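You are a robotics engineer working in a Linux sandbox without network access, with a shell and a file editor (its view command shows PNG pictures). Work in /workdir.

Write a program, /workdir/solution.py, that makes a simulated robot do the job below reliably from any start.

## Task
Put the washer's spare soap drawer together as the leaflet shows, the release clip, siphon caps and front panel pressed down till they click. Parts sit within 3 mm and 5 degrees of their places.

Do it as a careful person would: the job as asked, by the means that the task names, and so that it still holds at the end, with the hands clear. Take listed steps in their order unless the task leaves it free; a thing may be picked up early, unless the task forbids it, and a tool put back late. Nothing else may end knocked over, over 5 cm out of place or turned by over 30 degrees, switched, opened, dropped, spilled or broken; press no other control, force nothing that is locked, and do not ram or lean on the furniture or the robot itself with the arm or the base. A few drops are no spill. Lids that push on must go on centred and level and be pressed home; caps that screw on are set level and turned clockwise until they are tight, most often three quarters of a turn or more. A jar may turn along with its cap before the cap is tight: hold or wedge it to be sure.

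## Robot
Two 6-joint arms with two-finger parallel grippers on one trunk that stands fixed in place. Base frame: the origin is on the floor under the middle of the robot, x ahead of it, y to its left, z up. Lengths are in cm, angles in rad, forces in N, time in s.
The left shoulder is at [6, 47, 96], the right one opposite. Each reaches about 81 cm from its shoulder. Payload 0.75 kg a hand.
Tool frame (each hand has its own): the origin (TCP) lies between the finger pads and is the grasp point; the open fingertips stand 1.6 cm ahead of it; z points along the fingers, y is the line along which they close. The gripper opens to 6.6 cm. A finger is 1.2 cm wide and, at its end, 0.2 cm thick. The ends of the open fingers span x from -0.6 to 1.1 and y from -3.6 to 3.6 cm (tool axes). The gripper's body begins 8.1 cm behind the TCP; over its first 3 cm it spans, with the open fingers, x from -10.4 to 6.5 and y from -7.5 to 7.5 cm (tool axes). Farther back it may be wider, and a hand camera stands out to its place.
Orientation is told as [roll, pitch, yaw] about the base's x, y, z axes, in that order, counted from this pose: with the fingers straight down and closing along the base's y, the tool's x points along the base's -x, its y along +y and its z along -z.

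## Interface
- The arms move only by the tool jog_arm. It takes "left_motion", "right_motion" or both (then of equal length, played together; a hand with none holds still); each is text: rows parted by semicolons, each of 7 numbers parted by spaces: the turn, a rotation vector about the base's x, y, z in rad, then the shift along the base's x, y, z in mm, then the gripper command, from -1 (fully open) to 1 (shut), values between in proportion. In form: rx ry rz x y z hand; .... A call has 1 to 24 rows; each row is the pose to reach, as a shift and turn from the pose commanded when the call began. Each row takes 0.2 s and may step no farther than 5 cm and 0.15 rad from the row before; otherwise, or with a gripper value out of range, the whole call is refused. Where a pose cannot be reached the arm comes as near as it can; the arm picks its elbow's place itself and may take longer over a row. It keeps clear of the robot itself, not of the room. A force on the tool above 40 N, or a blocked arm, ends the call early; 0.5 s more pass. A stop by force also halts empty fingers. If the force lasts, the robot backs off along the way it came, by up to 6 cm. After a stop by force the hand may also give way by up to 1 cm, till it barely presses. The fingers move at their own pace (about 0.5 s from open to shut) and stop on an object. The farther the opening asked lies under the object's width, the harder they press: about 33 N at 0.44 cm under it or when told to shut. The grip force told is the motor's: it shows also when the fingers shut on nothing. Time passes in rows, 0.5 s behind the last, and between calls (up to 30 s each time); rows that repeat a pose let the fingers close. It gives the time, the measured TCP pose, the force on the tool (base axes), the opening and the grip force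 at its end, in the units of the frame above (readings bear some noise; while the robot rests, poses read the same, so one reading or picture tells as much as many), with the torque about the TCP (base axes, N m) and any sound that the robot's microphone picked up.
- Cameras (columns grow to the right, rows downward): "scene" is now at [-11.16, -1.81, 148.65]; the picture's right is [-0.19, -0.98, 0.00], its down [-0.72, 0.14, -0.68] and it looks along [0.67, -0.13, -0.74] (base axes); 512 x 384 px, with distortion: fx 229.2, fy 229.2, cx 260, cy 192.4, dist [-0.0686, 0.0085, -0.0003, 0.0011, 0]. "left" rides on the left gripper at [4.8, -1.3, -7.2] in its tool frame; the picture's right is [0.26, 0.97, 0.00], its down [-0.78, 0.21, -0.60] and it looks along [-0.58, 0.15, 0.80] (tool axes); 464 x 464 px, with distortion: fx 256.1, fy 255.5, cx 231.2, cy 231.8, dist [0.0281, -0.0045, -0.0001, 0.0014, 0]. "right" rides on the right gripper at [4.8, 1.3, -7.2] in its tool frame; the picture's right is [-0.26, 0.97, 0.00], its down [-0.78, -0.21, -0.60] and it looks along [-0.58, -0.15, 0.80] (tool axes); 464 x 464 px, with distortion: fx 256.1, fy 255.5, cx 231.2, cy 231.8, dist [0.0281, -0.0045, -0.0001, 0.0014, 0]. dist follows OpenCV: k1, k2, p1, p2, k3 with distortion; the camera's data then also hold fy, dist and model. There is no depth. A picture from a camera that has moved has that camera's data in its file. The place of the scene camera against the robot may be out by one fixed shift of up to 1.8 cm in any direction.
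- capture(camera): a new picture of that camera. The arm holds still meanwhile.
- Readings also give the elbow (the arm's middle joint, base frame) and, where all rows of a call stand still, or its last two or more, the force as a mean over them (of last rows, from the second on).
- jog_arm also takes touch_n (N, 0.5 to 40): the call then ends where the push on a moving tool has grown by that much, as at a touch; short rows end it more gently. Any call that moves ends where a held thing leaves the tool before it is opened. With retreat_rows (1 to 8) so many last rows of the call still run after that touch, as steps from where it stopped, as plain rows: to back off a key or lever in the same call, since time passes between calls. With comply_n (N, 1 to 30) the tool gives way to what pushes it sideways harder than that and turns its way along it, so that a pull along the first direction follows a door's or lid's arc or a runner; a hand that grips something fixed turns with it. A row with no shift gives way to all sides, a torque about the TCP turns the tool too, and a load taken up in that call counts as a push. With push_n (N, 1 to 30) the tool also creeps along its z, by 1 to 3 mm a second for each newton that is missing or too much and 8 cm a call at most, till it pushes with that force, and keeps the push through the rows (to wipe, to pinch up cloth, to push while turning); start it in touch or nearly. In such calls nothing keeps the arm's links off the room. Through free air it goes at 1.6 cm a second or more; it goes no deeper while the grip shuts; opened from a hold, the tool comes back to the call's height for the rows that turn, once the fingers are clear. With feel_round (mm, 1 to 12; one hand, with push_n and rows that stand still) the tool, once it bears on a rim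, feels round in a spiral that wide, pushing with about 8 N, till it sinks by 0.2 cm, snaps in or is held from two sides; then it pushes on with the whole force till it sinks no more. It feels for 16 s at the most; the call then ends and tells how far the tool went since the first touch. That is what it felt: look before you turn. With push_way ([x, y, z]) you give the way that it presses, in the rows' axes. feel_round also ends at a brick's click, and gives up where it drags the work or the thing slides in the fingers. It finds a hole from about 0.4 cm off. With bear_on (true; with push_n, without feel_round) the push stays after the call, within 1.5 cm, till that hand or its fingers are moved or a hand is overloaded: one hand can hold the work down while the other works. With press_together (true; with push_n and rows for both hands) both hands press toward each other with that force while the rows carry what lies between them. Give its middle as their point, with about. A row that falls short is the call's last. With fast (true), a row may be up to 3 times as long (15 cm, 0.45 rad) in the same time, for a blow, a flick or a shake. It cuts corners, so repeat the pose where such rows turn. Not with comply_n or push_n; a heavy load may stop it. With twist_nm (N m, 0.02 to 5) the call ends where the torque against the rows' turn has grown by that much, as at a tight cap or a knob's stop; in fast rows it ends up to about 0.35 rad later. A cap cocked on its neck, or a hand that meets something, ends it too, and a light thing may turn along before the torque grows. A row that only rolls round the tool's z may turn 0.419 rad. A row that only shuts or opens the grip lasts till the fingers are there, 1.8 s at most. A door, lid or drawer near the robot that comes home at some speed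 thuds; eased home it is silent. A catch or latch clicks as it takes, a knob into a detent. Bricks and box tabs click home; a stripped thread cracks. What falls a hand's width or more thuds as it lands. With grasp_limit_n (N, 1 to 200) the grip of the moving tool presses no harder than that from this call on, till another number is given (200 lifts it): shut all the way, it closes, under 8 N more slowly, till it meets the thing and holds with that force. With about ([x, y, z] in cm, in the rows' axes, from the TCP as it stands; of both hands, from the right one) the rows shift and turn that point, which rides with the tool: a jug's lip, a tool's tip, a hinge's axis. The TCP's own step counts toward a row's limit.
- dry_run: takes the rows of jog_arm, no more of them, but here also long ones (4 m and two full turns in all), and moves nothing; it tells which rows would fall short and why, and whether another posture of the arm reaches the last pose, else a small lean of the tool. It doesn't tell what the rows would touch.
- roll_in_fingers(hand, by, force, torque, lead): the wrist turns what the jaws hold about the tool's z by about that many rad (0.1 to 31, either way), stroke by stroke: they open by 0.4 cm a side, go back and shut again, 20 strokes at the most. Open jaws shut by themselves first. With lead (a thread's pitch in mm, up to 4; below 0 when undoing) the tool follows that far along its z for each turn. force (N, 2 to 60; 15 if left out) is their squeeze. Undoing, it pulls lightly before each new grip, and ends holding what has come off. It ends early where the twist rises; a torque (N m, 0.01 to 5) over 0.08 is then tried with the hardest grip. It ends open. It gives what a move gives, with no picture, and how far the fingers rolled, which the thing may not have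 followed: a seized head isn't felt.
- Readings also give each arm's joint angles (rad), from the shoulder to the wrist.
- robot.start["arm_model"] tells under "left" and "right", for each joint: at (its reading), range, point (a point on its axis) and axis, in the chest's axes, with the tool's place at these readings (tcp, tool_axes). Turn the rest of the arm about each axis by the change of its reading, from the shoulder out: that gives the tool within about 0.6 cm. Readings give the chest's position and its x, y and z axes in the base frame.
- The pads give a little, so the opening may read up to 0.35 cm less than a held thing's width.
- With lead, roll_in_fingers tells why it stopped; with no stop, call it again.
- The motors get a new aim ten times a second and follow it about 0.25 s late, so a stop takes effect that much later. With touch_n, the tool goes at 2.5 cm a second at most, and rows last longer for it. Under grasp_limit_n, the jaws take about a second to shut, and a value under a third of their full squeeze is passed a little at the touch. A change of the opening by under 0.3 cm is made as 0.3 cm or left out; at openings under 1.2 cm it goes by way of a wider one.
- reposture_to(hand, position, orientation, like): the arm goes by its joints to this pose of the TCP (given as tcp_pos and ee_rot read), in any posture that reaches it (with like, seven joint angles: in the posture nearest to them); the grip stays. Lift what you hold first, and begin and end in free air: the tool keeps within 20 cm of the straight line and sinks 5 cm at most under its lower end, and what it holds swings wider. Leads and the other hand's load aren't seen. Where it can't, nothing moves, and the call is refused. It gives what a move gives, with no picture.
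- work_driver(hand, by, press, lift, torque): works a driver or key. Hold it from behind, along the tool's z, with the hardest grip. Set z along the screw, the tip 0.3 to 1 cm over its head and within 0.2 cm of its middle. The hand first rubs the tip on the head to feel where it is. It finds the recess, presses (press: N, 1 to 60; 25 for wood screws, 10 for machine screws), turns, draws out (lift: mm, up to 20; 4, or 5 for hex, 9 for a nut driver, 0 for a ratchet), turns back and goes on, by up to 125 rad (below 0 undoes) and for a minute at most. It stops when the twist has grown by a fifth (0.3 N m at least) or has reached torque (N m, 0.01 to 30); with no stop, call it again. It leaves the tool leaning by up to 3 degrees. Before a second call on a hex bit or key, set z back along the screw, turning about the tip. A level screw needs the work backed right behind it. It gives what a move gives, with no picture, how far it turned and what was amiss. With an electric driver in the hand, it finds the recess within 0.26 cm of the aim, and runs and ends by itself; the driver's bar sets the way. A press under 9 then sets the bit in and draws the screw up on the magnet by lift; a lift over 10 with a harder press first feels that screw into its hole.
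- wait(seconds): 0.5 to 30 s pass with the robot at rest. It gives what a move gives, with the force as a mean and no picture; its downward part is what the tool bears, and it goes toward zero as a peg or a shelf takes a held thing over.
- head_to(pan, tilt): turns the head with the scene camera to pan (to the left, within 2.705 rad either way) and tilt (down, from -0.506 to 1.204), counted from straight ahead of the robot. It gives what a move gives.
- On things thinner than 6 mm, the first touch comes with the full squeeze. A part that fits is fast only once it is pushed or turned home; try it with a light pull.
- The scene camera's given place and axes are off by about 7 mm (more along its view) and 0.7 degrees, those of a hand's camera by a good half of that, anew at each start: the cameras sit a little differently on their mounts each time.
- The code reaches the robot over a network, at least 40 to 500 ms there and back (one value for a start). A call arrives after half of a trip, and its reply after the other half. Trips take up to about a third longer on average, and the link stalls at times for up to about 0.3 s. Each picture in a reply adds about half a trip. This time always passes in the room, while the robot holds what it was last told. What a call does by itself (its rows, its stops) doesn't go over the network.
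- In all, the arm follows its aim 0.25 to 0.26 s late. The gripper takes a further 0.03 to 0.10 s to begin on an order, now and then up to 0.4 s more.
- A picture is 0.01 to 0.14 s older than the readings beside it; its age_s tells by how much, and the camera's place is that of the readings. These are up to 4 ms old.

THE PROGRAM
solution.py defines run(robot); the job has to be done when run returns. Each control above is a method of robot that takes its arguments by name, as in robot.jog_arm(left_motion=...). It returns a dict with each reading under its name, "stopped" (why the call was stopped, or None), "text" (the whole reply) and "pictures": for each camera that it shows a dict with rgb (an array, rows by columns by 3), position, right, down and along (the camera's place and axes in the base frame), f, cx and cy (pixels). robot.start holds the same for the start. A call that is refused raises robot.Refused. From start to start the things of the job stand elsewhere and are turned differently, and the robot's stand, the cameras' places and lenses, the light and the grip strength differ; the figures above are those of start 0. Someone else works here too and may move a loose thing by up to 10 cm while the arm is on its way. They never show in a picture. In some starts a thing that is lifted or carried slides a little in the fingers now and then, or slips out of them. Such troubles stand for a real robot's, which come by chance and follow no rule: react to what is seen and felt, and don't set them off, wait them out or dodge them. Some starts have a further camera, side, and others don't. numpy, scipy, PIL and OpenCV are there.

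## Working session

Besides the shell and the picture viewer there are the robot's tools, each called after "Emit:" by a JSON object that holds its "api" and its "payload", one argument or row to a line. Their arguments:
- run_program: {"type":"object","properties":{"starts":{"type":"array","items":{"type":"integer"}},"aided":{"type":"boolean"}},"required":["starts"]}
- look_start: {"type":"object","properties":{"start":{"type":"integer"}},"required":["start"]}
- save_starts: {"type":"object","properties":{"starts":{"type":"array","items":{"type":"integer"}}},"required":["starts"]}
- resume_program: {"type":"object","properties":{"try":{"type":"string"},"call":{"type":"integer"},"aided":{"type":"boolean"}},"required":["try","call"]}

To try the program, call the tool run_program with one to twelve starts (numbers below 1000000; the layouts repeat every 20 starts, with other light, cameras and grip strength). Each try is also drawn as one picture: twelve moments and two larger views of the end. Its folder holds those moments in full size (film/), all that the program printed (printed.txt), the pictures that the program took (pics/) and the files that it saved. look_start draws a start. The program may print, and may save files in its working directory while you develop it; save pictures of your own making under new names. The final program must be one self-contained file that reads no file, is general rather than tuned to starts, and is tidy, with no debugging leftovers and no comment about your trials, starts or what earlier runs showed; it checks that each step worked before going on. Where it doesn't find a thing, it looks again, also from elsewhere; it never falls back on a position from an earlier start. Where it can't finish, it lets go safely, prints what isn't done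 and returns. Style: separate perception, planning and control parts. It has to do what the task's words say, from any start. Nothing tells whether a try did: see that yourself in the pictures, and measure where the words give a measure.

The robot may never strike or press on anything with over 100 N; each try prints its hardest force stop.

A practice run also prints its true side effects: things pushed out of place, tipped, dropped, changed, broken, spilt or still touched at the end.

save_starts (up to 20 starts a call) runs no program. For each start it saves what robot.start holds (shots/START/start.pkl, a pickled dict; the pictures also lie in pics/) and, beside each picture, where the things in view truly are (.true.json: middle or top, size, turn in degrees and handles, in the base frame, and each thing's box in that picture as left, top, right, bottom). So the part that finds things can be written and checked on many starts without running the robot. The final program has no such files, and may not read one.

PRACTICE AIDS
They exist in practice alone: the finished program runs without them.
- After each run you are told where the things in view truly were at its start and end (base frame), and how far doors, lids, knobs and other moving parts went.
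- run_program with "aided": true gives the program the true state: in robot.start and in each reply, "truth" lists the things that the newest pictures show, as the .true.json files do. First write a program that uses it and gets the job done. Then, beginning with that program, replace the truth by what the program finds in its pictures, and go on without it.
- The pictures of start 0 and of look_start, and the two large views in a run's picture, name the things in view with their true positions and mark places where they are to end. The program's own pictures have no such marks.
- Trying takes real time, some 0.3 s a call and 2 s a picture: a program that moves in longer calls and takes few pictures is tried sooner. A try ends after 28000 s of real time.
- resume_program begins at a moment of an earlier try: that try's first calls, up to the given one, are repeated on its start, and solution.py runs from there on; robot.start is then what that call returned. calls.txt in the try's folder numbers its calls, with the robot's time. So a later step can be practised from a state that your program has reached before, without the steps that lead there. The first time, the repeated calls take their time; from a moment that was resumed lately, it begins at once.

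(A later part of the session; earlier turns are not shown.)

Emit:
{"api": "run_program", "payload": {
  "starts": [104,114,120,121,127,128,129,133,135,138],
  "aided": true
}}

```text
start 104: the program ran to its end; ended at 831 s after 434 calls; force stops 0; side effects: none; picture: runs/024_start104/film.png
truly, at the start (base frame, cm): soap drawer body middle [48.6, -0.7, 76.4], turned 79.0 degrees; softener insert middle [47.6, 14.2, 75.9], turned -83.0 degrees; bleach insert middle [32.4, -19.6, 75.9], turned -57.0 degrees; liquid detergent gate middle [33.3, 13.2, 76.8], turned 172.0 degrees; siphon cap middle [55.4, -18.0, 76.4], turned -5.0 degrees; siphon cap middle [46.1, -21.5, 74.9], turned -127.0 degrees; release clip middle [59.4, -22.7, 75.1], turned -100.0 degrees; drawer front panel middle [30.9, -1.2, 77.6], turned -76.0 degrees; almond nougat box middle [35.0, 25.0, 75.3], turned -88.0 degrees; olive soap box middle [34.0, 33.8, 75.7], turned -88.0 degrees; saffron tin middle [49.5, 25.5, 75.2], turned -95.0 degrees
truly, at the end (base frame, cm): soap drawer body middle [47.7, -1.5, 76.4], turned 80.0 degrees; softener insert middle [52.6, -1.1, 76.9], turned 80.0 degrees; bleach insert middle [54.6, 3.3, 76.9], turned 80.0 degrees; liquid detergent gate middle [43.6, -5.5, 77.2], turned -100.0 degrees; siphon cap middle [50.3, -0.6, 78.0], turned -76.0 degrees; siphon cap middle [53.5, 3.5, 78.0], turned -152.0 degrees; release clip middle [41.7, 0.9, 77.7], turned -100.0 degrees; drawer front panel middle [58.4, -3.4, 77.7], turned 80.0 degrees; olive soap box middle [34.0, 33.8, 75.7], turned -88.0 degrees; almond nougat box middle [35.0, 25.0, 75.3], turned -88.0 degrees; brown parcel carton back bottom flap middle [31.6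, 52.5, 75.2], turned to 0.0 degrees (shut 90.0, open 0.0); brown parcel carton back wall middle [41.0, 52.5, 75.2], turned to 178.0 degrees (shut 90.0, open 0.0); sewing kit tin middle [48.0, 34.0, 75.2], turned -92.0 degrees; saffron tin middle [49.5, 25.5, 75.2], turned -95.0 degrees; brown parcel carton right top flap middle [50.0, 49.0, 74.5], turned to -0.0 degrees (shut 90.0, open 0.0); brown parcel carton back top flap middle [50.4, 52.5, 75.2], turned to 0.0 degrees (shut 90.0, open 0.0)
truly, parts that move: brown parcel carton right top flap turns from 90 (shut) to 0 (open) degrees: -0 at the start, -0 to -0 on the way, -0 at the end; brown parcel carton back wall turns from 90 (shut) to 0 (open) degrees: 178 at the start, 178 to 178 on the way, 178 at the end; brown parcel carton back top flap turns from 90 (shut) to 0 (open) degrees: 0 at the start, 0 to 0 on the way, 0 at the end; brown parcel carton back bottom flap turns from 90 (shut) to 0 (open) degrees: 0 at the start, 0 to 0 on the way, 0 at the end; brown parcel carton right wall turns from 90 (shut) to 0 (open) degrees: 2 at the start, 2 to 2 on the way, 2 at the end; brown parcel carton right bottom flap turns from 90 (shut) to 0 (open) degrees: -0 at the start, -0 to -0 on the way, -0 at the end
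calls 435 pics 76 cpu 84

start 114: the program ran to its end; ended at 565 s after 337 calls; force stops 0; side effects: none; picture: runs/024_start114/film.png
truly, at the start (base frame, cm): soap drawer body middle [48.3, -0.2, 76.4], turned -104.0 degrees; softener insert middle [30.8, 19.0, 75.9], turned -96.0 degrees; bleach insert middle [35.2, -18.2, 75.9], turned -43.0 degrees; liquid detergent gate middle [61.0, 16.8, 76.8], turned -126.0 degrees; siphon cap middle [44.4, -17.6, 76.4], turned 22.0 degrees; siphon cap middle [51.7, -21.4, 76.4], turned 11.0 degrees; release clip middle [55.9, -16.9, 75.1], turned 167.0 degrees; drawer front panel middle [30.5, -3.1, 77.6], turned -72.0 degrees; almond nougat box middle [35.0, 30.0, 75.3], turned -88.0 degrees; saffron tin middle [49.5, 30.5, 75.2], turned -95.0 degrees; olive soap box middle [34.0, 38.8, 75.7], turned -88.0 degrees; sewing kit tin middle [48.0, 39.0, 75.2], turned -92.0 degrees; soap drawer leaflet middle [75.8, 0.4, 87.3], turned -93.0 degrees
truly, at the end (base frame, cm): soap drawer body middle [47.7, -0.5, 76.4], turned -104.0 degrees; softener insert middle [42.7, -0.7, 76.9], turned -104.0 degrees; bleach insert middle [40.4, -5.0, 76.9], turned -104.0 degrees; liquid detergent gate middle [52.1, 3.3, 77.2], turned -104.0 degrees; siphon cap middle [41.6, -5.2, 78.0], turned -81.0 degrees; siphon cap middle [45.0, -1.2, 78.0], turned 24.0 degrees; release clip middle [53.6, -3.3, 77.7], turned -104.0 degrees; drawer front panel middle [37.1, 2.1, 77.7], turned -103.0 degrees; olive soap box middle [34.0, 38.8, 75.7], turned -88.0 degrees; almond nougat box middle [35.0, 30.0, 75.3], turned -88.0 degrees; brown parcel carton right bottom flap middle [32.0, 54.0, 74.5], turned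 to -0.0 degrees (shut 90.0, open 0.0); brown parcel carton back bottom flap middle [31.6, 57.5, 75.2], turned to 0.0 degrees (shut 90.0, open 0.0); sewing kit tin middle [48.0, 39.0, 75.2], turned -92.0 degrees; brown parcel carton back wall middle [41.0, 57.5, 75.2], turned to 178.0 degrees (shut 90.0, open 0.0); saffron tin middle [49.5, 30.5, 75.2], turned -95.0 degrees; brown parcel carton back top flap middle [50.4, 57.5, 75.2], turned to 0.0 degrees (shut 90.0, open 0.0)
truly, parts that move: brown parcel carton right wall turns from 90 (shut) to 0 (open) degrees: 2 at the start, 2 to 2 on the way, 2 at the end; brown parcel carton back wall turns from 90 (shut) to 0 (open) degrees: 178 at the start, 178 to 178 on the way, 178 at the end; brown parcel carton back bottom flap turns from 90 (shut) to 0 (open) degrees: 0 at the start, 0 to 0 on the way, 0 at the end; brown parcel carton back top flap turns from 90 (shut) to 0 (open) degrees: 0 at the start, 0 to 0 on the way, 0 at the end; brown parcel carton right top flap turns from 90 (shut) to 0 (open) degrees: -0 at the start, -0 to -0 on the way, -0 at the end; brown parcel carton right bottom flap turns from 90 (shut) to 0 (open) degrees: -0 at the start, -0 to -0 on the way, -0 at the end
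calls 338 pics 61 cpu 65

start 120: the program ran to its end; ended at 594 s after 213 calls; force stops 0; side effects: none; picture: runs/024_start120/film.png
truly, at the start (base frame, cm): soap drawer body middle [48.7, 5.2, 76.4], turned -88.0 degrees; softener insert middle [30.8, 21.6, 75.9], turned 63.0 degrees; bleach insert middle [36.9, -14.0, 75.9], turned 108.0 degrees; liquid detergent gate middle [53.0, 20.1, 76.8], turned 124.0 degrees; siphon cap middle [39.1, -6.9, 76.4], turned -20.0 degrees; siphon cap middle [52.9, -10.0, 74.9], turned 0.0 degrees; release clip middle [58.7, -15.0, 75.1], turned -35.0 degrees; drawer front panel middle [30.5, 1.1, 77.6], turned -89.0 degrees; almond nougat box middle [35.0, 35.0, 75.3], turned -88.0 degrees; saffron tin middle [49.5, 35.5, 75.2], turned -95.0 degrees; olive soap box middle [34.0, 43.8, 75.7], turned -88.0 degrees; soap drawer leaflet middle [76.0, 7.3, 87.3], turned -92.0 degrees
truly, at the end (base frame, cm): soap drawer body middle [48.7, 5.3, 76.4], turned -88.0 degrees; softener insert middle [30.8, 21.6, 75.9], turned 63.0 degrees; bleach insert middle [36.9, -14.0, 75.9], turned 108.0 degrees; liquid detergent gate middle [51.8, 10.2, 77.2], turned 92.0 degrees; siphon cap middle [39.1, -6.9, 76.4], turned -20.0 degrees; siphon cap middle [52.9, -10.0, 74.9], turned 0.0 degrees; release clip middle [58.7, -15.0, 75.1], turned -35.0 degrees; drawer front panel middle [30.5, 1.1, 77.6], turned -89.0 degrees; olive soap box middle [34.0, 43.8, 75.7], turned -88.0 degrees; almond nougat box middle [35.0, 35.0, 75.3], turned -88.0 degrees; brown parcel carton right bottom flap middle [32.0, 59.0, 74.5], turned to -0.0 degrees (shut 90.0, open 0.0); sewing kit tin middle [48.0, 44.0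, 75.2], turned -92.0 degrees; saffron tin middle [49.6, 35.5, 75.2], turned -95.0 degrees; brown parcel carton back bottom flap middle [31.6, 62.5, 75.2], turned to 0.0 degrees (shut 90.0, open 0.0); brown parcel carton back wall middle [41.0, 62.5, 75.2], turned to 178.0 degrees (shut 90.0, open 0.0); brown parcel carton back top flap middle [50.4, 62.5, 75.2], turned to 0.0 degrees (shut 90.0, open 0.0)
truly, parts that move: brown parcel carton right bottom flap turns from 90 (shut) to 0 (open) degrees: -0 at the start, -0 to -0 on the way, -0 at the end; brown parcel carton back bottom flap turns from 90 (shut) to 0 (open) degrees: 0 at the start, 0 to 0 on the way, 0 at the end; brown parcel carton right wall turns from 90 (shut) to 0 (open) degrees: 2 at the start, 2 to 2 on the way, 2 at the end; brown parcel carton back wall turns from 90 (shut) to 0 (open) degrees: 178 at the start, 178 to 178 on the way, 178 at the end; brown parcel carton right top flap turns from 90 (shut) to 0 (open) degrees: -0 at the start, -0 to -0 on the way, -0 at the end; brown parcel carton back top flap turns from 90 (shut) to 0 (open) degrees: 0 at the start, 0 to 0 on the way, 0 at the end
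release clip: no hand gets at the release clip
release clip: no hand gets at the release clip
release clip: no hand gets at the release clip
release clip: no hand gets at the release clip
release clip: no hand gets at the release clip
release clip: no release clip is to be seen
release clip: no hand gets at the release clip
release clip: no hand gets at the release clip
release clip: the release clip is no longer there
release clip: the release clip is not in the fingers
release clip: the release clip is no longer there
Stopping: the release clip could not be put in. Not done: release clip, softener insert, bleach insert, softener's siphon cap, bleach's siphon cap, front panel.
calls 214 pics 73 cpu 141

start 121: the program ran to its end; ended at 950 s after 534 calls; force stops 0; side effects: none; picture: runs/024_start121/film.png
truly, at the start (base frame, cm): soap drawer body middle [55.5, 11.8, 76.4], turned 3.0 degrees; softener insert middle [39.9, 22.4, 75.9], turned -43.0 degrees; bleach insert middle [34.4, -12.5, 75.9], turned -84.0 degrees; liquid detergent gate middle [40.5, 8.9, 76.8], turned 106.0 degrees; siphon cap middle [43.0, -11.8, 74.9], turned -105.0 degrees; siphon cap middle [53.6, -14.2, 74.9], turned -100.0 degrees; release clip middle [50.5, -3.2, 75.1], turned 90.0 degrees; drawer front panel middle [31.1, 3.4, 75.2], turned 89.0 degrees; almond nougat box middle [35.0, 35.0, 75.3], turned -88.0 degrees; saffron tin middle [49.5, 35.5, 75.2], turned -95.0 degrees; olive soap box middle [34.0, 43.8, 75.7], turned -88.0 degrees; sewing kit tin middle [48.0, 44.0, 75.2], turned -92.0 degrees; soap drawer leaflet middle [76.4, 6.0, 87.3], turned -90.0 degrees
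truly, at the end (base frame, cm): soap drawer body middle [53.2, 15.0, 76.4], turned -8.0 degrees; softener insert middle [53.8, 10.1, 76.9], turned -8.0 degrees; bleach insert middle [58.3, 8.2, 76.9], turned -8.0 degrees; liquid detergent gate middle [49.1, 19.0, 77.2], turned 172.0 degrees; siphon cap middle [54.1, 12.4, 78.0], turned -52.0 degrees; siphon cap middle [58.4, 9.3, 78.0], turned -41.0 degrees; release clip middle [55.4, 21.0, 77.7], turned 171.0 degrees; drawer front panel middle [51.6, 4.2, 77.7], turned -8.0 degrees; olive soap box middle [34.0, 43.8, 75.7], turned -88.0 degrees; almond nougat box middle [35.0, 35.0, 75.3], turned -88.0 degrees; sewing kit tin middle [48.0, 44.0, 75.2], turned -92.0 degrees; saffron tin middle [49.5, 35.5, 75.2], turned -95.0 degrees; brown parcel carton back bottom flap middle [31.6, 62.5, 75.2], turned to 0.0 degrees (shut 90.0, open 0.0); brown parcel carton right wall middle [41.0, 59.0, 74.5], turned to 2.0 degrees (shut 90.0, open 0.0); brown parcel carton back wall middle [41.0, 62.5, 75.2], turned to 178.0 degrees (shut 90.0, open 0.0); brown parcel carton right top flap middle [50.0, 59.0, 74.5], turned to -0.0 degrees (shut 90.0, open 0.0)
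truly, parts that move: brown parcel carton back top flap turns from 90 (shut) to 0 (open) degrees: 0 at the start, 0 to 0 on the way, 0 at the end; brown parcel carton back wall turns from 90 (shut) to 0 (open) degrees: 178 at the start, 178 to 178 on the way, 178 at the end; brown parcel carton back bottom flap turns from 90 (shut) to 0 (open) degrees: 0 at the start, 0 to 0 on the way, 0 at the end; brown parcel carton right wall turns from 90 (shut) to 0 (open) degrees: 2 at the start, 2 to 2 on the way, 2 at the end; brown parcel carton right top flap turns from 90 (shut) to 0 (open) degrees: -0 at the start, -0 to -0 on the way, -0 at the end
front panel: the front panel is not in the fingers
front panel: stopped in row 5 (left hand): the held thing left the tool; the commanded pose is now the measured one
calls 535 pics 92 cpu 95

start 127: the program ran to its end; ended at 683 s after 408 calls; force stops 0; side effects: none; picture: runs/024_start127/film.png
truly, at the start (base frame, cm): soap drawer body middle [50.1, 2.7, 76.4], turned -92.0 degrees; softener insert middle [31.5, 18.3, 75.9], turned -115.0 degrees; bleach insert middle [30.7, -13.7, 75.9], turned 168.0 degrees; liquid detergent gate middle [51.3, 21.5, 76.8], turned -20.0 degrees; siphon cap middle [42.9, -9.2, 76.4], turned 26.0 degrees; siphon cap middle [48.7, -14.7, 74.9], turned 29.0 degrees; release clip middle [62.3, -12.1, 75.1], turned 110.0 degrees; drawer front panel middle [34.1, 1.7, 77.6], turned -75.0 degrees; almond nougat box middle [35.0, 35.0, 75.3], turned -88.0 degrees
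truly, at the end (base frame, cm): soap drawer body middle [49.6, 2.6, 76.4], turned -91.0 degrees; softener insert middle [44.8, 1.4, 76.9], turned -91.0 degrees; bleach insert middle [43.5, -3.3, 76.9], turned -91.0 degrees; liquid detergent gate middle [53.0, 7.3, 77.2], turned -91.0 degrees; siphon cap middle [47.1, 1.3, 78.0], turned 14.0 degrees; siphon cap middle [44.6, -3.3, 78.0], turned -84.0 degrees; release clip middle [55.9, 1.2, 77.7], turned -91.0 degrees; drawer front panel middle [38.7, 2.8, 77.7], turned -91.0 degrees; olive soap box middle [34.0, 43.8, 75.7], turned -88.0 degrees; almond nougat box middle [35.0, 35.0, 75.3], turned -88.0 degrees; brown parcel carton right bottom flap middle [32.0, 59.0, 74.5], turned to -0.0 degrees (shut 90.0, open 0.0); sewing kit tin middle [48.0, 44.0, 75.2], turned -92.0 degrees; saffron tin middle [49.5, 35.5, 75.2], turned -95.0 degrees; brown parcel carton back bottom flap middle [31.6, 62.5, 75.2], turned to 0.0 degrees (shut 90.0, open 0.0); brown parcel carton back wall middle [41.0, 62.5, 75.2], turned to 178.0 degrees (shut 90.0, open 0.0); brown parcel carton back top flap middle [50.4, 62.5, 75.2], turned to 0.0 degrees (shut 90.0, open 0.0)
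truly, parts that move: brown parcel carton right bottom flap turns from 90 (shut) to 0 (open) degrees: -0 at the start, -0 to -0 on the way, -0 at the end; brown parcel carton back bottom flap turns from 90 (shut) to 0 (open) degrees: 0 at the start, 0 to 0 on the way, 0 at the end; brown parcel carton right wall turns from 90 (shut) to 0 (open) degrees: 2 at the start, 2 to 2 on the way, 2 at the end; brown parcel carton back wall turns from 90 (shut) to 0 (open) degrees: 178 at the start, 178 to 178 on the way, 178 at the end; brown parcel carton right top flap turns from 90 (shut) to 0 (open) degrees: -0 at the start, -0 to -0 on the way, -0 at the end; brown parcel carton back top flap turns from 90 (shut) to 0 (open) degrees: 0 at the start, 0 to 0 on the way, 0 at the end
calls 409 pics 73 cpu 81

start 128: the program ran to its end; ended at 785 s after 406 calls; force stops 0; side effects: none; picture: runs/024_start128/film.png
truly, at the start (base frame, cm): soap drawer body middle [57.0, 1.9, 76.4], turned -99.0 degrees; softener insert middle [53.9, 20.6, 75.9], turned -75.0 degrees; bleach insert middle [44.9, -18.6, 75.9], turned -166.0 degrees; liquid detergent gate middle [32.5, 14.4, 76.8], turned 88.0 degrees; siphon cap middle [55.0, -13.9, 76.4], turned 0.0 degrees; siphon cap middle [57.9, -20.1, 76.4], turned -33.0 degrees; release clip middle [60.0, -15.2, 75.1], turned 142.0 degrees; drawer front panel middle [39.4, -0.5, 75.2], turned 89.0 degrees; almond nougat box middle [40.0, 30.0, 75.3], turned -88.0 degrees; saffron tin middle [54.5, 30.5, 75.2], turned -95.0 degrees; olive soap box middle [39.0, 38.8, 75.7], turned -88.0 degrees; sewing kit tin middle [53.0, 39.0, 75.2], turned -92.0 degrees
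truly, at the end (base frame, cm): soap drawer body middle [44.7, 7.7, 76.4], turned -99.0 degrees; softener insert middle [39.6, 7.1, 76.9], turned -99.0 degrees; bleach insert middle [37.7, 2.7, 76.9], turned -99.0 degrees; liquid detergent gate middle [48.7, 11.8, 77.2], turned 81.0 degrees; siphon cap middle [42.0, 6.8, 78.0], turned 48.0 degrees; siphon cap middle [38.9, 2.5, 78.0], turned 2.0 degrees; release clip middle [50.7, 5.4, 77.7], turned 81.0 degrees; drawer front panel middle [33.9, 9.5, 77.7], turned -99.0 degrees; olive soap box middle [39.0, 38.8, 75.7], turned -88.0 degrees; almond nougat box middle [40.0, 30.0, 75.3], turned -88.0 degrees; brown parcel carton right bottom flap middle [37.0, 54.0, 74.5], turned to -0.0 degrees (shut 90.0, open 0.0); brown parcel carton back bottom flap middle [36.6, 57.5, 75.2], turned to 0.0 degrees (shut 90.0, open 0.0); sewing kit tin middle [53.0, 39.0, 75.2], turned -92.0 degrees; brown parcel carton back wall middle [46.0, 57.5, 75.2], turned to 178.0 degrees (shut 90.0, open 0.0); saffron tin middle [54.5, 30.5, 75.2], turned -95.0 degrees; brown parcel carton right top flap middle [55.0, 54.0, 74.5], turned to -0.0 degrees (shut 90.0, open 0.0)
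truly, parts that move: brown parcel carton right top flap turns from 90 (shut) to 0 (open) degrees: -0 at the start, -0 to -0 on the way, -0 at the end; brown parcel carton right bottom flap turns from 90 (shut) to 0 (open) degrees: -0 at the start, -0 to -0 on the way, -0 at the end; brown parcel carton back wall turns from 90 (shut) to 0 (open) degrees: 178 at the start, 178 to 178 on the way, 178 at the end; brown parcel carton back top flap turns from 90 (shut) to 0 (open) degrees: 0 at the start, 0 to 0 on the way, 0 at the end; brown parcel carton back bottom flap turns from 90 (shut) to 0 (open) degrees: 0 at the start, 0 to 0 on the way, 0 at the end; brown parcel carton right wall turns from 90 (shut) to 0 (open) degrees: 2 at the start, 2 to 2 on the way, 2 at the end
calls 407 pics 71 cpu 95

start 129: the program ran to its end; ended at 592 s after 293 calls; force stops 0; side effects: none; picture: runs/024_start129/film.png
truly, at the start (base frame, cm): soap drawer body middle [51.2, 7.1, 76.4], turned -163.0 degrees; softener insert middle [27.6, 10.9, 75.9], turned -167.0 degrees; bleach insert middle [29.5, -9.1, 75.9], turned 12.0 degrees; liquid detergent gate middle [40.9, 24.8, 76.8], turned 89.0 degrees; siphon cap middle [44.0, -9.5, 76.4], turned 9.0 degrees; siphon cap middle [45.9, -14.0, 76.4], turned 32.0 degrees; release clip middle [60.9, -9.0, 75.1], turned -127.0 degrees; drawer front panel middle [34.7, 9.6, 77.6], turned -87.0 degrees; almond nougat box middle [35.0, 35.0, 75.3], turned -88.0 degrees; saffron tin middle [49.5, 35.5, 75.2], turned -95.0 degrees; olive soap box middle [34.0, 43.8, 75.7], turned -88.0 degrees
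truly, at the end (base frame, cm): soap drawer body middle [50.8, 7.2, 76.4], turned -163.0 degrees; softener insert middle [48.1, 11.4, 76.9], turned -163.0 degrees; bleach insert middle [43.3, 11.1, 76.9], turned -163.0 degrees; liquid detergent gate middle [56.2, 5.3, 77.2], turned -163.0 degrees; siphon cap middle [48.8, 9.1, 78.0], turned 54.0 degrees; siphon cap middle [43.6, 10.0, 78.0], turned -56.0 degrees; release clip middle [51.4, 0.7, 77.7], turned -163.0 degrees; drawer front panel middle [47.6, 17.6, 77.7], turned -163.0 degrees; olive soap box middle [34.0, 43.8, 75.7], turned -88.0 degrees; almond nougat box middle [35.0, 35.0, 75.3], turned -88.0 degrees; brown parcel carton right bottom flap middle [32.0, 59.0, 74.5], turned to -0.0 degrees (shut 90.0, open 0.0); sewing kit tin middle [48.0, 44.0, 75.2], turned -92.0 degrees; saffron tin middle [49.5, 35.5, 75.2], turned -95.0 degrees; brown parcel carton back bottom flap middle [31.6, 62.5, 75.2], turned to 0.0 degrees (shut 90.0, open 0.0); brown parcel carton right wall middle [41.0, 59.0, 74.5], turned to 2.0 degrees (shut 90.0, open 0.0); brown parcel carton back wall middle [41.0, 62.5, 75.2], turned to 178.0 degrees (shut 90.0, open 0.0)
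truly, parts that move: brown parcel carton right wall turns from 90 (shut) to 0 (open) degrees: 2 at the start, 2 to 2 on the way, 2 at the end; brown parcel carton right bottom flap turns from 90 (shut) to 0 (open) degrees: -0 at the start, -0 to -0 on the way, -0 at the end; brown parcel carton back top flap turns from 90 (shut) to 0 (open) degrees: 0 at the start, 0 to 0 on the way, 0 at the end; brown parcel carton back bottom flap turns from 90 (shut) to 0 (open) degrees: 0 at the start, 0 to 0 on the way, 0 at the end; brown parcel carton back wall turns from 90 (shut) to 0 (open) degrees: 178 at the start, 178 to 178 on the way, 178 at the end; brown parcel carton right top flap turns from 90 (shut) to 0 (open) degrees: -0 at the start, -0 to -0 on the way, -0 at the end
calls 294 pics 60 cpu 64

start 133: the program ran to its end; ended at 599 s after 353 calls; force stops 0; side effects: none; picture: runs/024_start133/film.png
truly, at the start (base frame, cm): soap drawer body middle [50.1, 3.1, 76.4], turned -92.0 degrees; softener insert middle [25.4, 9.7, 75.9], turned 173.0 degrees; bleach insert middle [36.4, -12.7, 75.9], turned -97.0 degrees; liquid detergent gate middle [44.9, 21.1, 76.8], turned -15.0 degrees; siphon cap middle [44.0, -12.6, 76.4], turned -14.0 degrees; siphon cap middle [50.9, -12.5, 76.4], turned -11.0 degrees; release clip middle [56.8, -12.3, 75.1], turned 127.0 degrees; drawer front panel middle [32.5, 4.0, 77.6], turned -83.0 degrees; almond nougat box middle [35.0, 35.0, 75.3], turned -88.0 degrees; saffron tin middle [49.5, 35.5, 75.2], turned -95.0 degrees; olive soap box middle [34.0, 43.8, 75.7], turned -88.0 degrees; sewing kit tin middle [48.0, 44.0, 75.2], turned -92.0 degrees; soap drawer leaflet middle [75.1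, 10.8, 87.3], turned -90.0 degrees
truly, at the end (base frame, cm): soap drawer body middle [49.4, 3.4, 76.4], turned -93.0 degrees; softener insert middle [44.6, 2.3, 76.9], turned -93.0 degrees; bleach insert middle [43.1, -2.4, 76.9], turned -93.0 degrees; liquid detergent gate middle [53.0, 7.9, 77.2], turned 87.0 degrees; siphon cap middle [44.3, -2.4, 78.0], turned -2.0 degrees; siphon cap middle [46.9, 2.2, 78.0], turned 0.0 degrees; release clip middle [55.7, 1.8, 77.7], turned -95.0 degrees; drawer front panel middle [38.6, 3.9, 77.7], turned -93.0 degrees; olive soap box middle [34.0, 43.8, 75.7], turned -88.0 degrees; almond nougat box middle [35.0, 35.0, 75.3], turned -88.0 degrees; brown parcel carton right bottom flap middle [32.0, 59.0, 74.5], turned to -0.0 degrees (shut 90.0, open 0.0); sewing kit tin middle [48.0, 44.0, 75.2], turned -92.0 degrees; saffron tin middle [49.5, 35.5, 75.2], turned -95.0 degrees; brown parcel carton back bottom flap middle [31.6, 62.5, 75.2], turned to 0.0 degrees (shut 90.0, open 0.0); brown parcel carton back wall middle [41.0, 62.5, 75.2], turned to 178.0 degrees (shut 90.0, open 0.0); brown parcel carton back top flap middle [50.4, 62.5, 75.2], turned to 0.0 degrees (shut 90.0, open 0.0)
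truly, parts that move: brown parcel carton right bottom flap turns from 90 (shut) to 0 (open) degrees: -0 at the start, -0 to -0 on the way, -0 at the end; brown parcel carton back bottom flap turns from 90 (shut) to 0 (open) degrees: 0 at the start, 0 to 0 on the way, 0 at the end; brown parcel carton back wall turns from 90 (shut) to 0 (open) degrees: 178 at the start, 178 to 178 on the way, 178 at the end; brown parcel carton back top flap turns from 90 (shut) to 0 (open) degrees: 0 at the start, 0 to 0 on the way, 0 at the end; brown parcel carton right wall turns from 90 (shut) to 0 (open) degrees: 2 at the start, 2 to 2 on the way, 2 at the end
release clip: the release clip is no longer there
calls 354 pics 68 cpu 69

start 135: the program ran to its end; ended at 1012 s after 536 calls; force stops 0; side effects: none; picture: runs/024_start135/film.png
truly, at the start (base frame, cm): soap drawer body middle [50.2, 17.5, 76.4], turned -90.0 degrees; softener insert middle [26.8, 21.4, 75.9], turned 18.0 degrees; bleach insert middle [39.6, -4.8, 75.9], turned 82.0 degrees; liquid detergent gate middle [43.5, 35.5, 76.8], turned -116.0 degrees; siphon cap middle [48.1, 3.7, 76.4], turned -31.0 degrees; siphon cap middle [53.4, 2.2, 74.9], turned -68.0 degrees; release clip middle [60.4, 4.5, 75.1], turned 152.0 degrees; drawer front panel middle [34.4, 12.3, 75.2], turned 87.0 degrees; almond nougat box middle [35.0, 45.0, 75.3], turned -88.0 degrees; saffron tin middle [49.5, 45.5, 75.2], turned -95.0 degrees; olive soap box middle [34.0, 53.8, 75.7], turned -88.0 degrees; sewing kit tin middle [48.0, 54.0, 75.2], turned -92.0 degrees
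truly, at the end (base frame, cm): soap drawer body middle [49.5, 23.5, 76.4], turned -90.0 degrees; softener insert middle [44.7, 22.2, 76.9], turned -90.0 degrees; bleach insert middle [43.5, 17.5, 76.9], turned -91.0 degrees; liquid detergent gate middle [52.9, 28.2, 77.2], turned -90.0 degrees; siphon cap middle [47.0, 22.2, 78.0], turned -166.0 degrees; siphon cap middle [44.7, 17.5, 78.0], turned -40.0 degrees; release clip middle [55.8, 22.1, 77.7], turned 91.0 degrees; drawer front panel middle [38.6, 23.6, 77.7], turned -90.0 degrees; almond nougat box middle [35.0, 45.0, 75.3], turned -88.0 degrees; olive soap box middle [34.0, 53.8, 75.7], turned -88.0 degrees; saffron tin middle [49.5, 45.5, 75.2], turned -95.0 degrees; sewing kit tin middle [48.0, 54.0, 75.2], turned -92.0 degrees; brown parcel carton right bottom flap middle [32.0, 69.0, 74.5], turned to -0.0 degrees (shut 90.0, open 0.0)
truly, parts that move: brown parcel carton right top flap turns from 90 (shut) to 0 (open) degrees: -0 at the start, -0 to -0 on the way, -0 at the end; brown parcel carton right wall turns from 90 (shut) to 0 (open) degrees: 2 at the start, 2 to 2 on the way, 2 at the end; brown parcel carton right bottom flap turns from 90 (shut) to 0 (open) degrees: -0 at the start, -0 to -0 on the way, -0 at the end; brown parcel carton back top flap turns from 90 (shut) to 0 (open) degrees: 0 at the start, 0 to 0 on the way, 0 at the end; brown parcel carton back wall turns from 90 (shut) to 0 (open) degrees: 178 at the start, 178 to 178 on the way, 178 at the end; brown parcel carton back bottom flap turns from 90 (shut) to 0 (open) degrees: 0 at the start, 0 to 0 on the way, 0 at the end
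front panel: stopped in row 7 (left hand): the held thing left the tool; the commanded pose is now the measured one
front panel: stopped in row 1 (right hand): the held thing left the tool; the commanded pose is now the measured one
front panel: stopped in row 7 (left hand): the held thing left the tool; the commanded pose is now the measured one
calls 537 pics 95 cpu 95

start 138: the program ran to its end; ended at 666 s after 392 calls; force stops 0; side effects: none; picture: runs/024_start138/film.png
truly, at the start (base frame, cm): soap drawer body middle [56.7, 0.4, 76.4], turned -100.0 degrees; softener insert middle [45.6, 21.2, 75.9], turned -94.0 degrees; bleach insert middle [39.3, -9.6, 75.9], turned -116.0 degrees; liquid detergent gate middle [57.8, 21.9, 76.8], turned 111.0 degrees; siphon cap middle [46.3, -12.5, 76.4], turned 12.0 degrees; siphon cap middle [47.1, -17.4, 76.4], turned 26.0 degrees; release clip middle [60.7, -17.5, 75.1], turned -96.0 degrees; drawer front panel middle [35.3, 5.5, 75.2], turned 72.0 degrees; almond nougat box middle [40.0, 30.0, 75.3], turned -88.0 degrees; olive soap box middle [39.0, 38.8, 75.7], turned -88.0 degrees; saffron tin middle [54.5, 30.5, 75.2], turned -95.0 degrees; sewing kit tin middle [53.0, 39.0, 75.2], turned -92.0 degrees
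truly, at the end (base frame, cm): soap drawer body middle [53.8, -1.0, 76.4], turned -122.0 degrees; softener insert middle [49.0, 0.4, 76.9], turned -122.0 degrees; bleach insert middle [45.6, -2.9, 76.9], turned -122.0 degrees; liquid detergent gate middle [59.1, 1.2, 77.2], turned 59.0 degrees; siphon cap middle [46.6, -3.5, 78.0], turned -3.0 degrees; siphon cap middle [51.1, -0.9, 78.0], turned -72.0 degrees; release clip middle [58.6, -5.4, 77.7], turned -122.0 degrees; drawer front panel middle [44.6, 4.7, 77.7], turned -122.0 degrees; olive soap box middle [39.0, 38.8, 75.7], turned -88.0 degrees; almond nougat box middle [40.0, 30.0, 75.3], turned -88.0 degrees; brown parcel carton right bottom flap middle [37.0, 54.0, 74.5], turned to -0.0 degrees (shut 90.0, open 0.0); brown parcel carton back bottom flap middle [36.6, 57.5, 75.2], turned to 0.0 degrees (shut 90.0, open 0.0); sewing kit tin middle [53.0, 39.0, 75.2], turned -92.0 degrees; brown parcel carton back wall middle [46.0, 57.5, 75.2], turned to 178.0 degrees (shut 90.0, open 0.0); saffron tin middle [54.5, 30.5, 75.2], turned -95.0 degrees
truly, parts that move: brown parcel carton back top flap turns from 90 (shut) to 0 (open) degrees: 0 at the start, 0 to 0 on the way, 0 at the end; brown parcel carton right bottom flap turns from 90 (shut) to 0 (open) degrees: -0 at the start, -0 to -0 on the way, -0 at the end; brown parcel carton back wall turns from 90 (shut) to 0 (open) degrees: 178 at the start, 178 to 178 on the way, 178 at the end; brown parcel carton back bottom flap turns from 90 (shut) to 0 (open) degrees: 0 at the start, 0 to 0 on the way, 0 at the end; brown parcel carton right wall turns from 90 (shut) to 0 (open) degrees: 2 at the start, 2 to 2 on the way, 2 at the end; brown parcel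 carton right top flap turns from 90 (shut) to 0 (open) degrees: -0 at the start, -0 to -0 on the way, -0 at the end
release clip: the release clip is no longer there
calls 393 pics 74 cpu 85
```

```bash
cd /workdir; python3 tools/chk.py '024*'; cut -c1-190 runs/024_start120/trace.txt | head -150
```

```text
024_start104 t 830.9 worst 0.08 ok snaps 4 thud 0 blocked 0 tips 0 stops 0
024_start114 t 564.9 worst 0.13 ok snaps 4 thud 0 blocked 0 tips 0 stops 0
024_start120 t 593.5 worst 22.13 BAD {'elease clip0': array([19.7,  0. , 53. ]), 'ener insert0': array([22.1,  0. , 29. ]), 'each insert0': array([14.4,  0. , 16. ]), 'siphon cap0': array([13.1,  0. ,  0. ]), 'siphon cap1': array([8., 0., 0.]), 'front panel0': array([8.2, 0. , 1. ])} snaps 0 thud 0 blocked 0 tips 0 stops 0
      !! release clip: no hand gets at the release clip
      !! release clip: no hand gets at the release clip
      !! release clip: no hand gets at the release clip
      !! release clip: no hand gets at the release clip
      !! release clip: no hand gets at the release clip
      !! release clip: no release clip is to be seen
      !! release clip: no hand gets at the release clip
      !! release clip: no hand gets at the release clip
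      !! release clip: the release clip is no longer there
      !! release clip: the release clip is not in the fingers
      !! release clip: the release clip is no longer there
      !! Stopping: the release clip could not be put in. Not done: release clip, softener insert, bleach insert, softener's siphon cap, bleach's siphon cap,
024_start121 t 950.0 worst 0.11 ok snaps 4 thud 0 blocked 0 tips 1 stops 2
      slide drawer body [-1.5  3. ] 12.0
      !! front panel: the front panel is not in the fingers
      !! front panel: stopped in row 5 (left hand): the held thing left the tool; the commanded pose is now the measured one
024_start127 t 683.3 worst 0.07 ok snaps 4 thud 0 blocked 0 tips 0 stops 0
024_start128 t 785.1 worst 0.17 ok snaps 4 thud 0 blocked 0 tips 0 stops 0
      slide drawer body [-12.   6.] 0.0
      slide drawer body [-12.   6.] 0.0
024_start129 t 591.8 worst 0.10 ok snaps 4 thud 0 blocked 0 tips 0 stops 0
024_start133 t 599.5 worst 0.12 ok snaps 4 thud 0 blocked 0 tips 0 stops 0
      !! release clip: the release clip is no longer there
024_start135 t 1011.5 worst 0.11 ok snaps 4 thud 0 blocked 0 tips 0 stops 6
      slide drawer body [0. 6.] 0.0
      !! front panel: stopped in row 7 (left hand): the held thing left the tool; the commanded pose is now the measured one
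      !! front panel: stopped in row 1 (right hand): the held thing left the tool; the commanded pose is now the measured one
      !! front panel: stopped in row 7 (left hand): the held thing left the tool; the commanded pose is now the measured one
024_start138 t 666.4 worst 0.12 ok snaps 4 thud 0 blocked 0 tips 0 stops 0
      slide drawer body [-3.  -1.5] 24.0
      !! release clip: the release clip is no longer there
# 5 pic
# 8 pic
# 10 pic
# 13 pic
# 16 pic
# 18 pic
# 20 pic
# 23 pic
# 25 pic
# 27 pic
# 31 pic
# 34 pic
# 36 pic
  found orange 0.53 0.75 [52.97 19.92 76.49]
  found red 0.38 0.53 [51.75 35.63 74.88]
  found blue 0.58 0.85 [30.77 21.56 75.62]
  found green 0.56 0.85 [ 36.56 -14.17  75.69]
  found pale 0.64 0.88 [30.32  1.   77.2 ]
  found pale 0.48 0.72 [38.85 -7.08 76.1 ]
  found pale 0.48 0.73 [ 52.63 -10.32  74.67]
detergent gate [('l', 10, 1.4), ('l', 10, 1.4)] t 97.6
# 40 pic
  confirm 0.68 0.87 358 [ 0.04 -0.06  0.02]
   settle 1 0.8
    [0.04 0.07 3.12] 0.04 [ 0.9 -0.5  3.1]
    [0.02 0.06 2.68] 0.1 [ 0.5 -0.8  3.1]
    [-0.02  0.08  2.13] 0.05 [ 1.7 -0.7  2.5]
    [-0.01  0.06  1.59] 0.01 [ 1.4 -0.9  3. ]
    [-0.06  0.07  0.89] 0 [-3.8  2.   3.2]
    [0.05 0.04 0.58] 0.19 [-0.5  0.8  3.3]
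    [0.08 0.01 0.01] 0.13 [ 0.4 -1.1  2.6]
  grasp [0.08 0.01 0.01] opening 1.29 1.4
# 50 pic
  taken 0.58 [0.01 0.03 0.03]
# 53 pic
  held 0.64 8 8 [0.03 0.01 0.01] [0.51 0.52 0.15]
  body 0.79 541 [-0.08  0.02 -0.05] [ 0.  0. -0.]
  miss [-0.   -0.    5.59] [-0.3  -0.47  0.24]
   settle 5 0.4
# 59 pic
  held 0.68 8 8 [0.   0.   0.01] [-0.07 -0.16  0.08]
  body 0.73 450 [-0.04  0.02 -0.08] [ 0. -0. -0.]
  miss [0.01 0.02 3.79] [ 0.23 -0.02 -0.07]
    [ 0.06 -0.01  3.22] 0.02 [0.1 0.8 3.1]
    [ 0.09 -0.    2.78] 0.08 [0.8 0.5 3.2]
    [0.09 0.01 2.42] 0.22 [ 1.2 -0.2  2.3]
    [0.09 0.02 1.87] 0.17 [ 1.3 -1.7  3.4]
    [0.05 0.04 1.38] 0.18 [ 1.1 -1.8  3.4]
    [0.03 0.08 0.72] 0.02 [-0.5  0.   1.8]
    [-0.    0.1   0.15] 0 [-0.9  1.5  2.7]
    [-0.04  0.12  0.04] 0.04 [-8.3  5.3  2.6]
# 69 pic
  held 0.69 8 9 [-0.    0.01  0.02] [-0.02 -0.39  0.1 ]
  body 0.79 374 [0.03 0.04 0.08] [ 0. -0. -0.]
  miss [-0.1  -0.06  0.15] [ 0.07  0.62 -0.1 ]
  press 6 [ 0.03  0.03 -0.02] [-4.6  2.3  6.7] 0.96
  clicked False drop 0.0
# 74 pic
  body 0.71 545 [-0.02  0.06  0.  ] [-0.  0. -0.]
  fits [ 0.06  0.75 75.3   0.06  0.75 75.3 ]
  seating detergent gate [-0.06 -0.08  0.06] 0.4
!! release clip: no hand gets at the release clip
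search ['release clip'] [54.6  32.6  75.72]
# 76 pic
search ['release clip'] [57.8  35.8  75.72]
# 78 pic
search ['release clip'] [57.8  35.8  75.72]
# 80 pic
  found red 0.29 0.43 [48.87 34.32 74.81]
search ['release clip'] [46.6  26.2  75.72]
# 83 pic
  found red 0.33 0.45 [49.64 36.4  74.92]
search ['release clip'] [57.8  37.4  75.72]
# 85 pic
  found red 0.4 0.53 [50.61 36.31 75.22]
!! release clip: no hand gets at the release clip
search ['release clip'] [54.6  34.2  75.72]
# 87 pic
search ['release clip'] [54.6  34.2  75.72]
# 89 pic
search ['release clip'] [54.6  34.2  75.72]
# 92 pic
  found red 0.3 0.44 [49.22 36.35 74.74]
search ['release clip'] [45.   26.2  75.72]
# 94 pic
  found red 0.34 0.49 [50.59 35.76 74.95]
!! release clip: no hand gets at the release clip
search ['release clip'] [53.   32.6  75.72]
# 96 pic
search ['release clip'] [53.   32.6  75.72]
# 99 pic
search ['release clip'] [57.8  39.   75.72]
# 102 pic
  found red 0.4 0.51 [51.09 36.22 75.41]
!! release clip: no hand gets at the release clip
search ['release clip'] [54.6  34.2  75.72]
# 104 pic
search ['release clip'] [54.6  34.2  75.72]
# 106 pic
search ['release clip'] [54.6  34.2  75.72]
# 109 pic
  found red 0.28 0.41 [50.67 33.97 75.33]
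search ['release clip'] [54.6  26.2  75.72]
# 111 pic
  found red 0.28 0.43 [50.59 36.09 75.37]
search ['release clip'] [43.4  27.8  75.72]
# 113 pic
  found red 0.31 0.46 [50.54 36.14 75.35]
search ['release clip'] [57.8  45.4  75.72]
# 116 pic
  found red 0.31 0.46 [50.56 36.16 75.37]
search ['release clip'] [43.4  27.8  75.72]
# 118 pic
  found red 0.31 0.46 [50.56 36.16 75.37]
search ['release clip'] [57.8  45.4  75.72]
# 121 pic
  found red 0.31 0.45 [50.54 36.16 75.32]
search ['release clip'] [61.   37.4  75.72]
# 124 pic
  found red 0.3 0.44 [50.51 35.9  75.29]
search ['release clip'] [40.2  47.   75.72]
# 127 pic
  found red 0.3 0.44 [50.51 35.9  75.29]
search ['release clip'] [41.8  23.   75.72]
# 130 pic
  found red 0.35 0.52 [50.51 35.79 75.32]
!! release clip: no hand gets at the release clip
search ['release clip'] [54.6  34.2  75.72]
# 132 pic
search ['release clip'] [54.6  34.2  75.72]
# 134 pic
search ['release clip'] [49.8  29.4  75.72]
# 136 pic
  found red 0.31 0.45 [50.53 35.83 74.93]
search ['release clip'] [57.8  29.4  75.72]
# 138 pic
  found red 0.34 0.48 [50.54 35.91 74.94]
search ['release clip'] [59.4  42.2  75.72]
# 141 pic
  found red 0.28 0.41 [49.66 36.37 74.97]
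search ['release clip'] [37.   27.8  75.72]
# 144 pic
  found red 0.28 0.41 [49.65 36.38 74.97]
search ['release clip'] [59.4  27.8  75.72]
# 146 pic
  found red 0.28 0.41 [51.   36.29 75.18]
search ['release clip'] [59.4  45.4  75.72]
# 149 pic
  found red 0.26 0.39 [50.98 36.11 75.16]
search ['release clip'] [41.8  47.   75.72]
```

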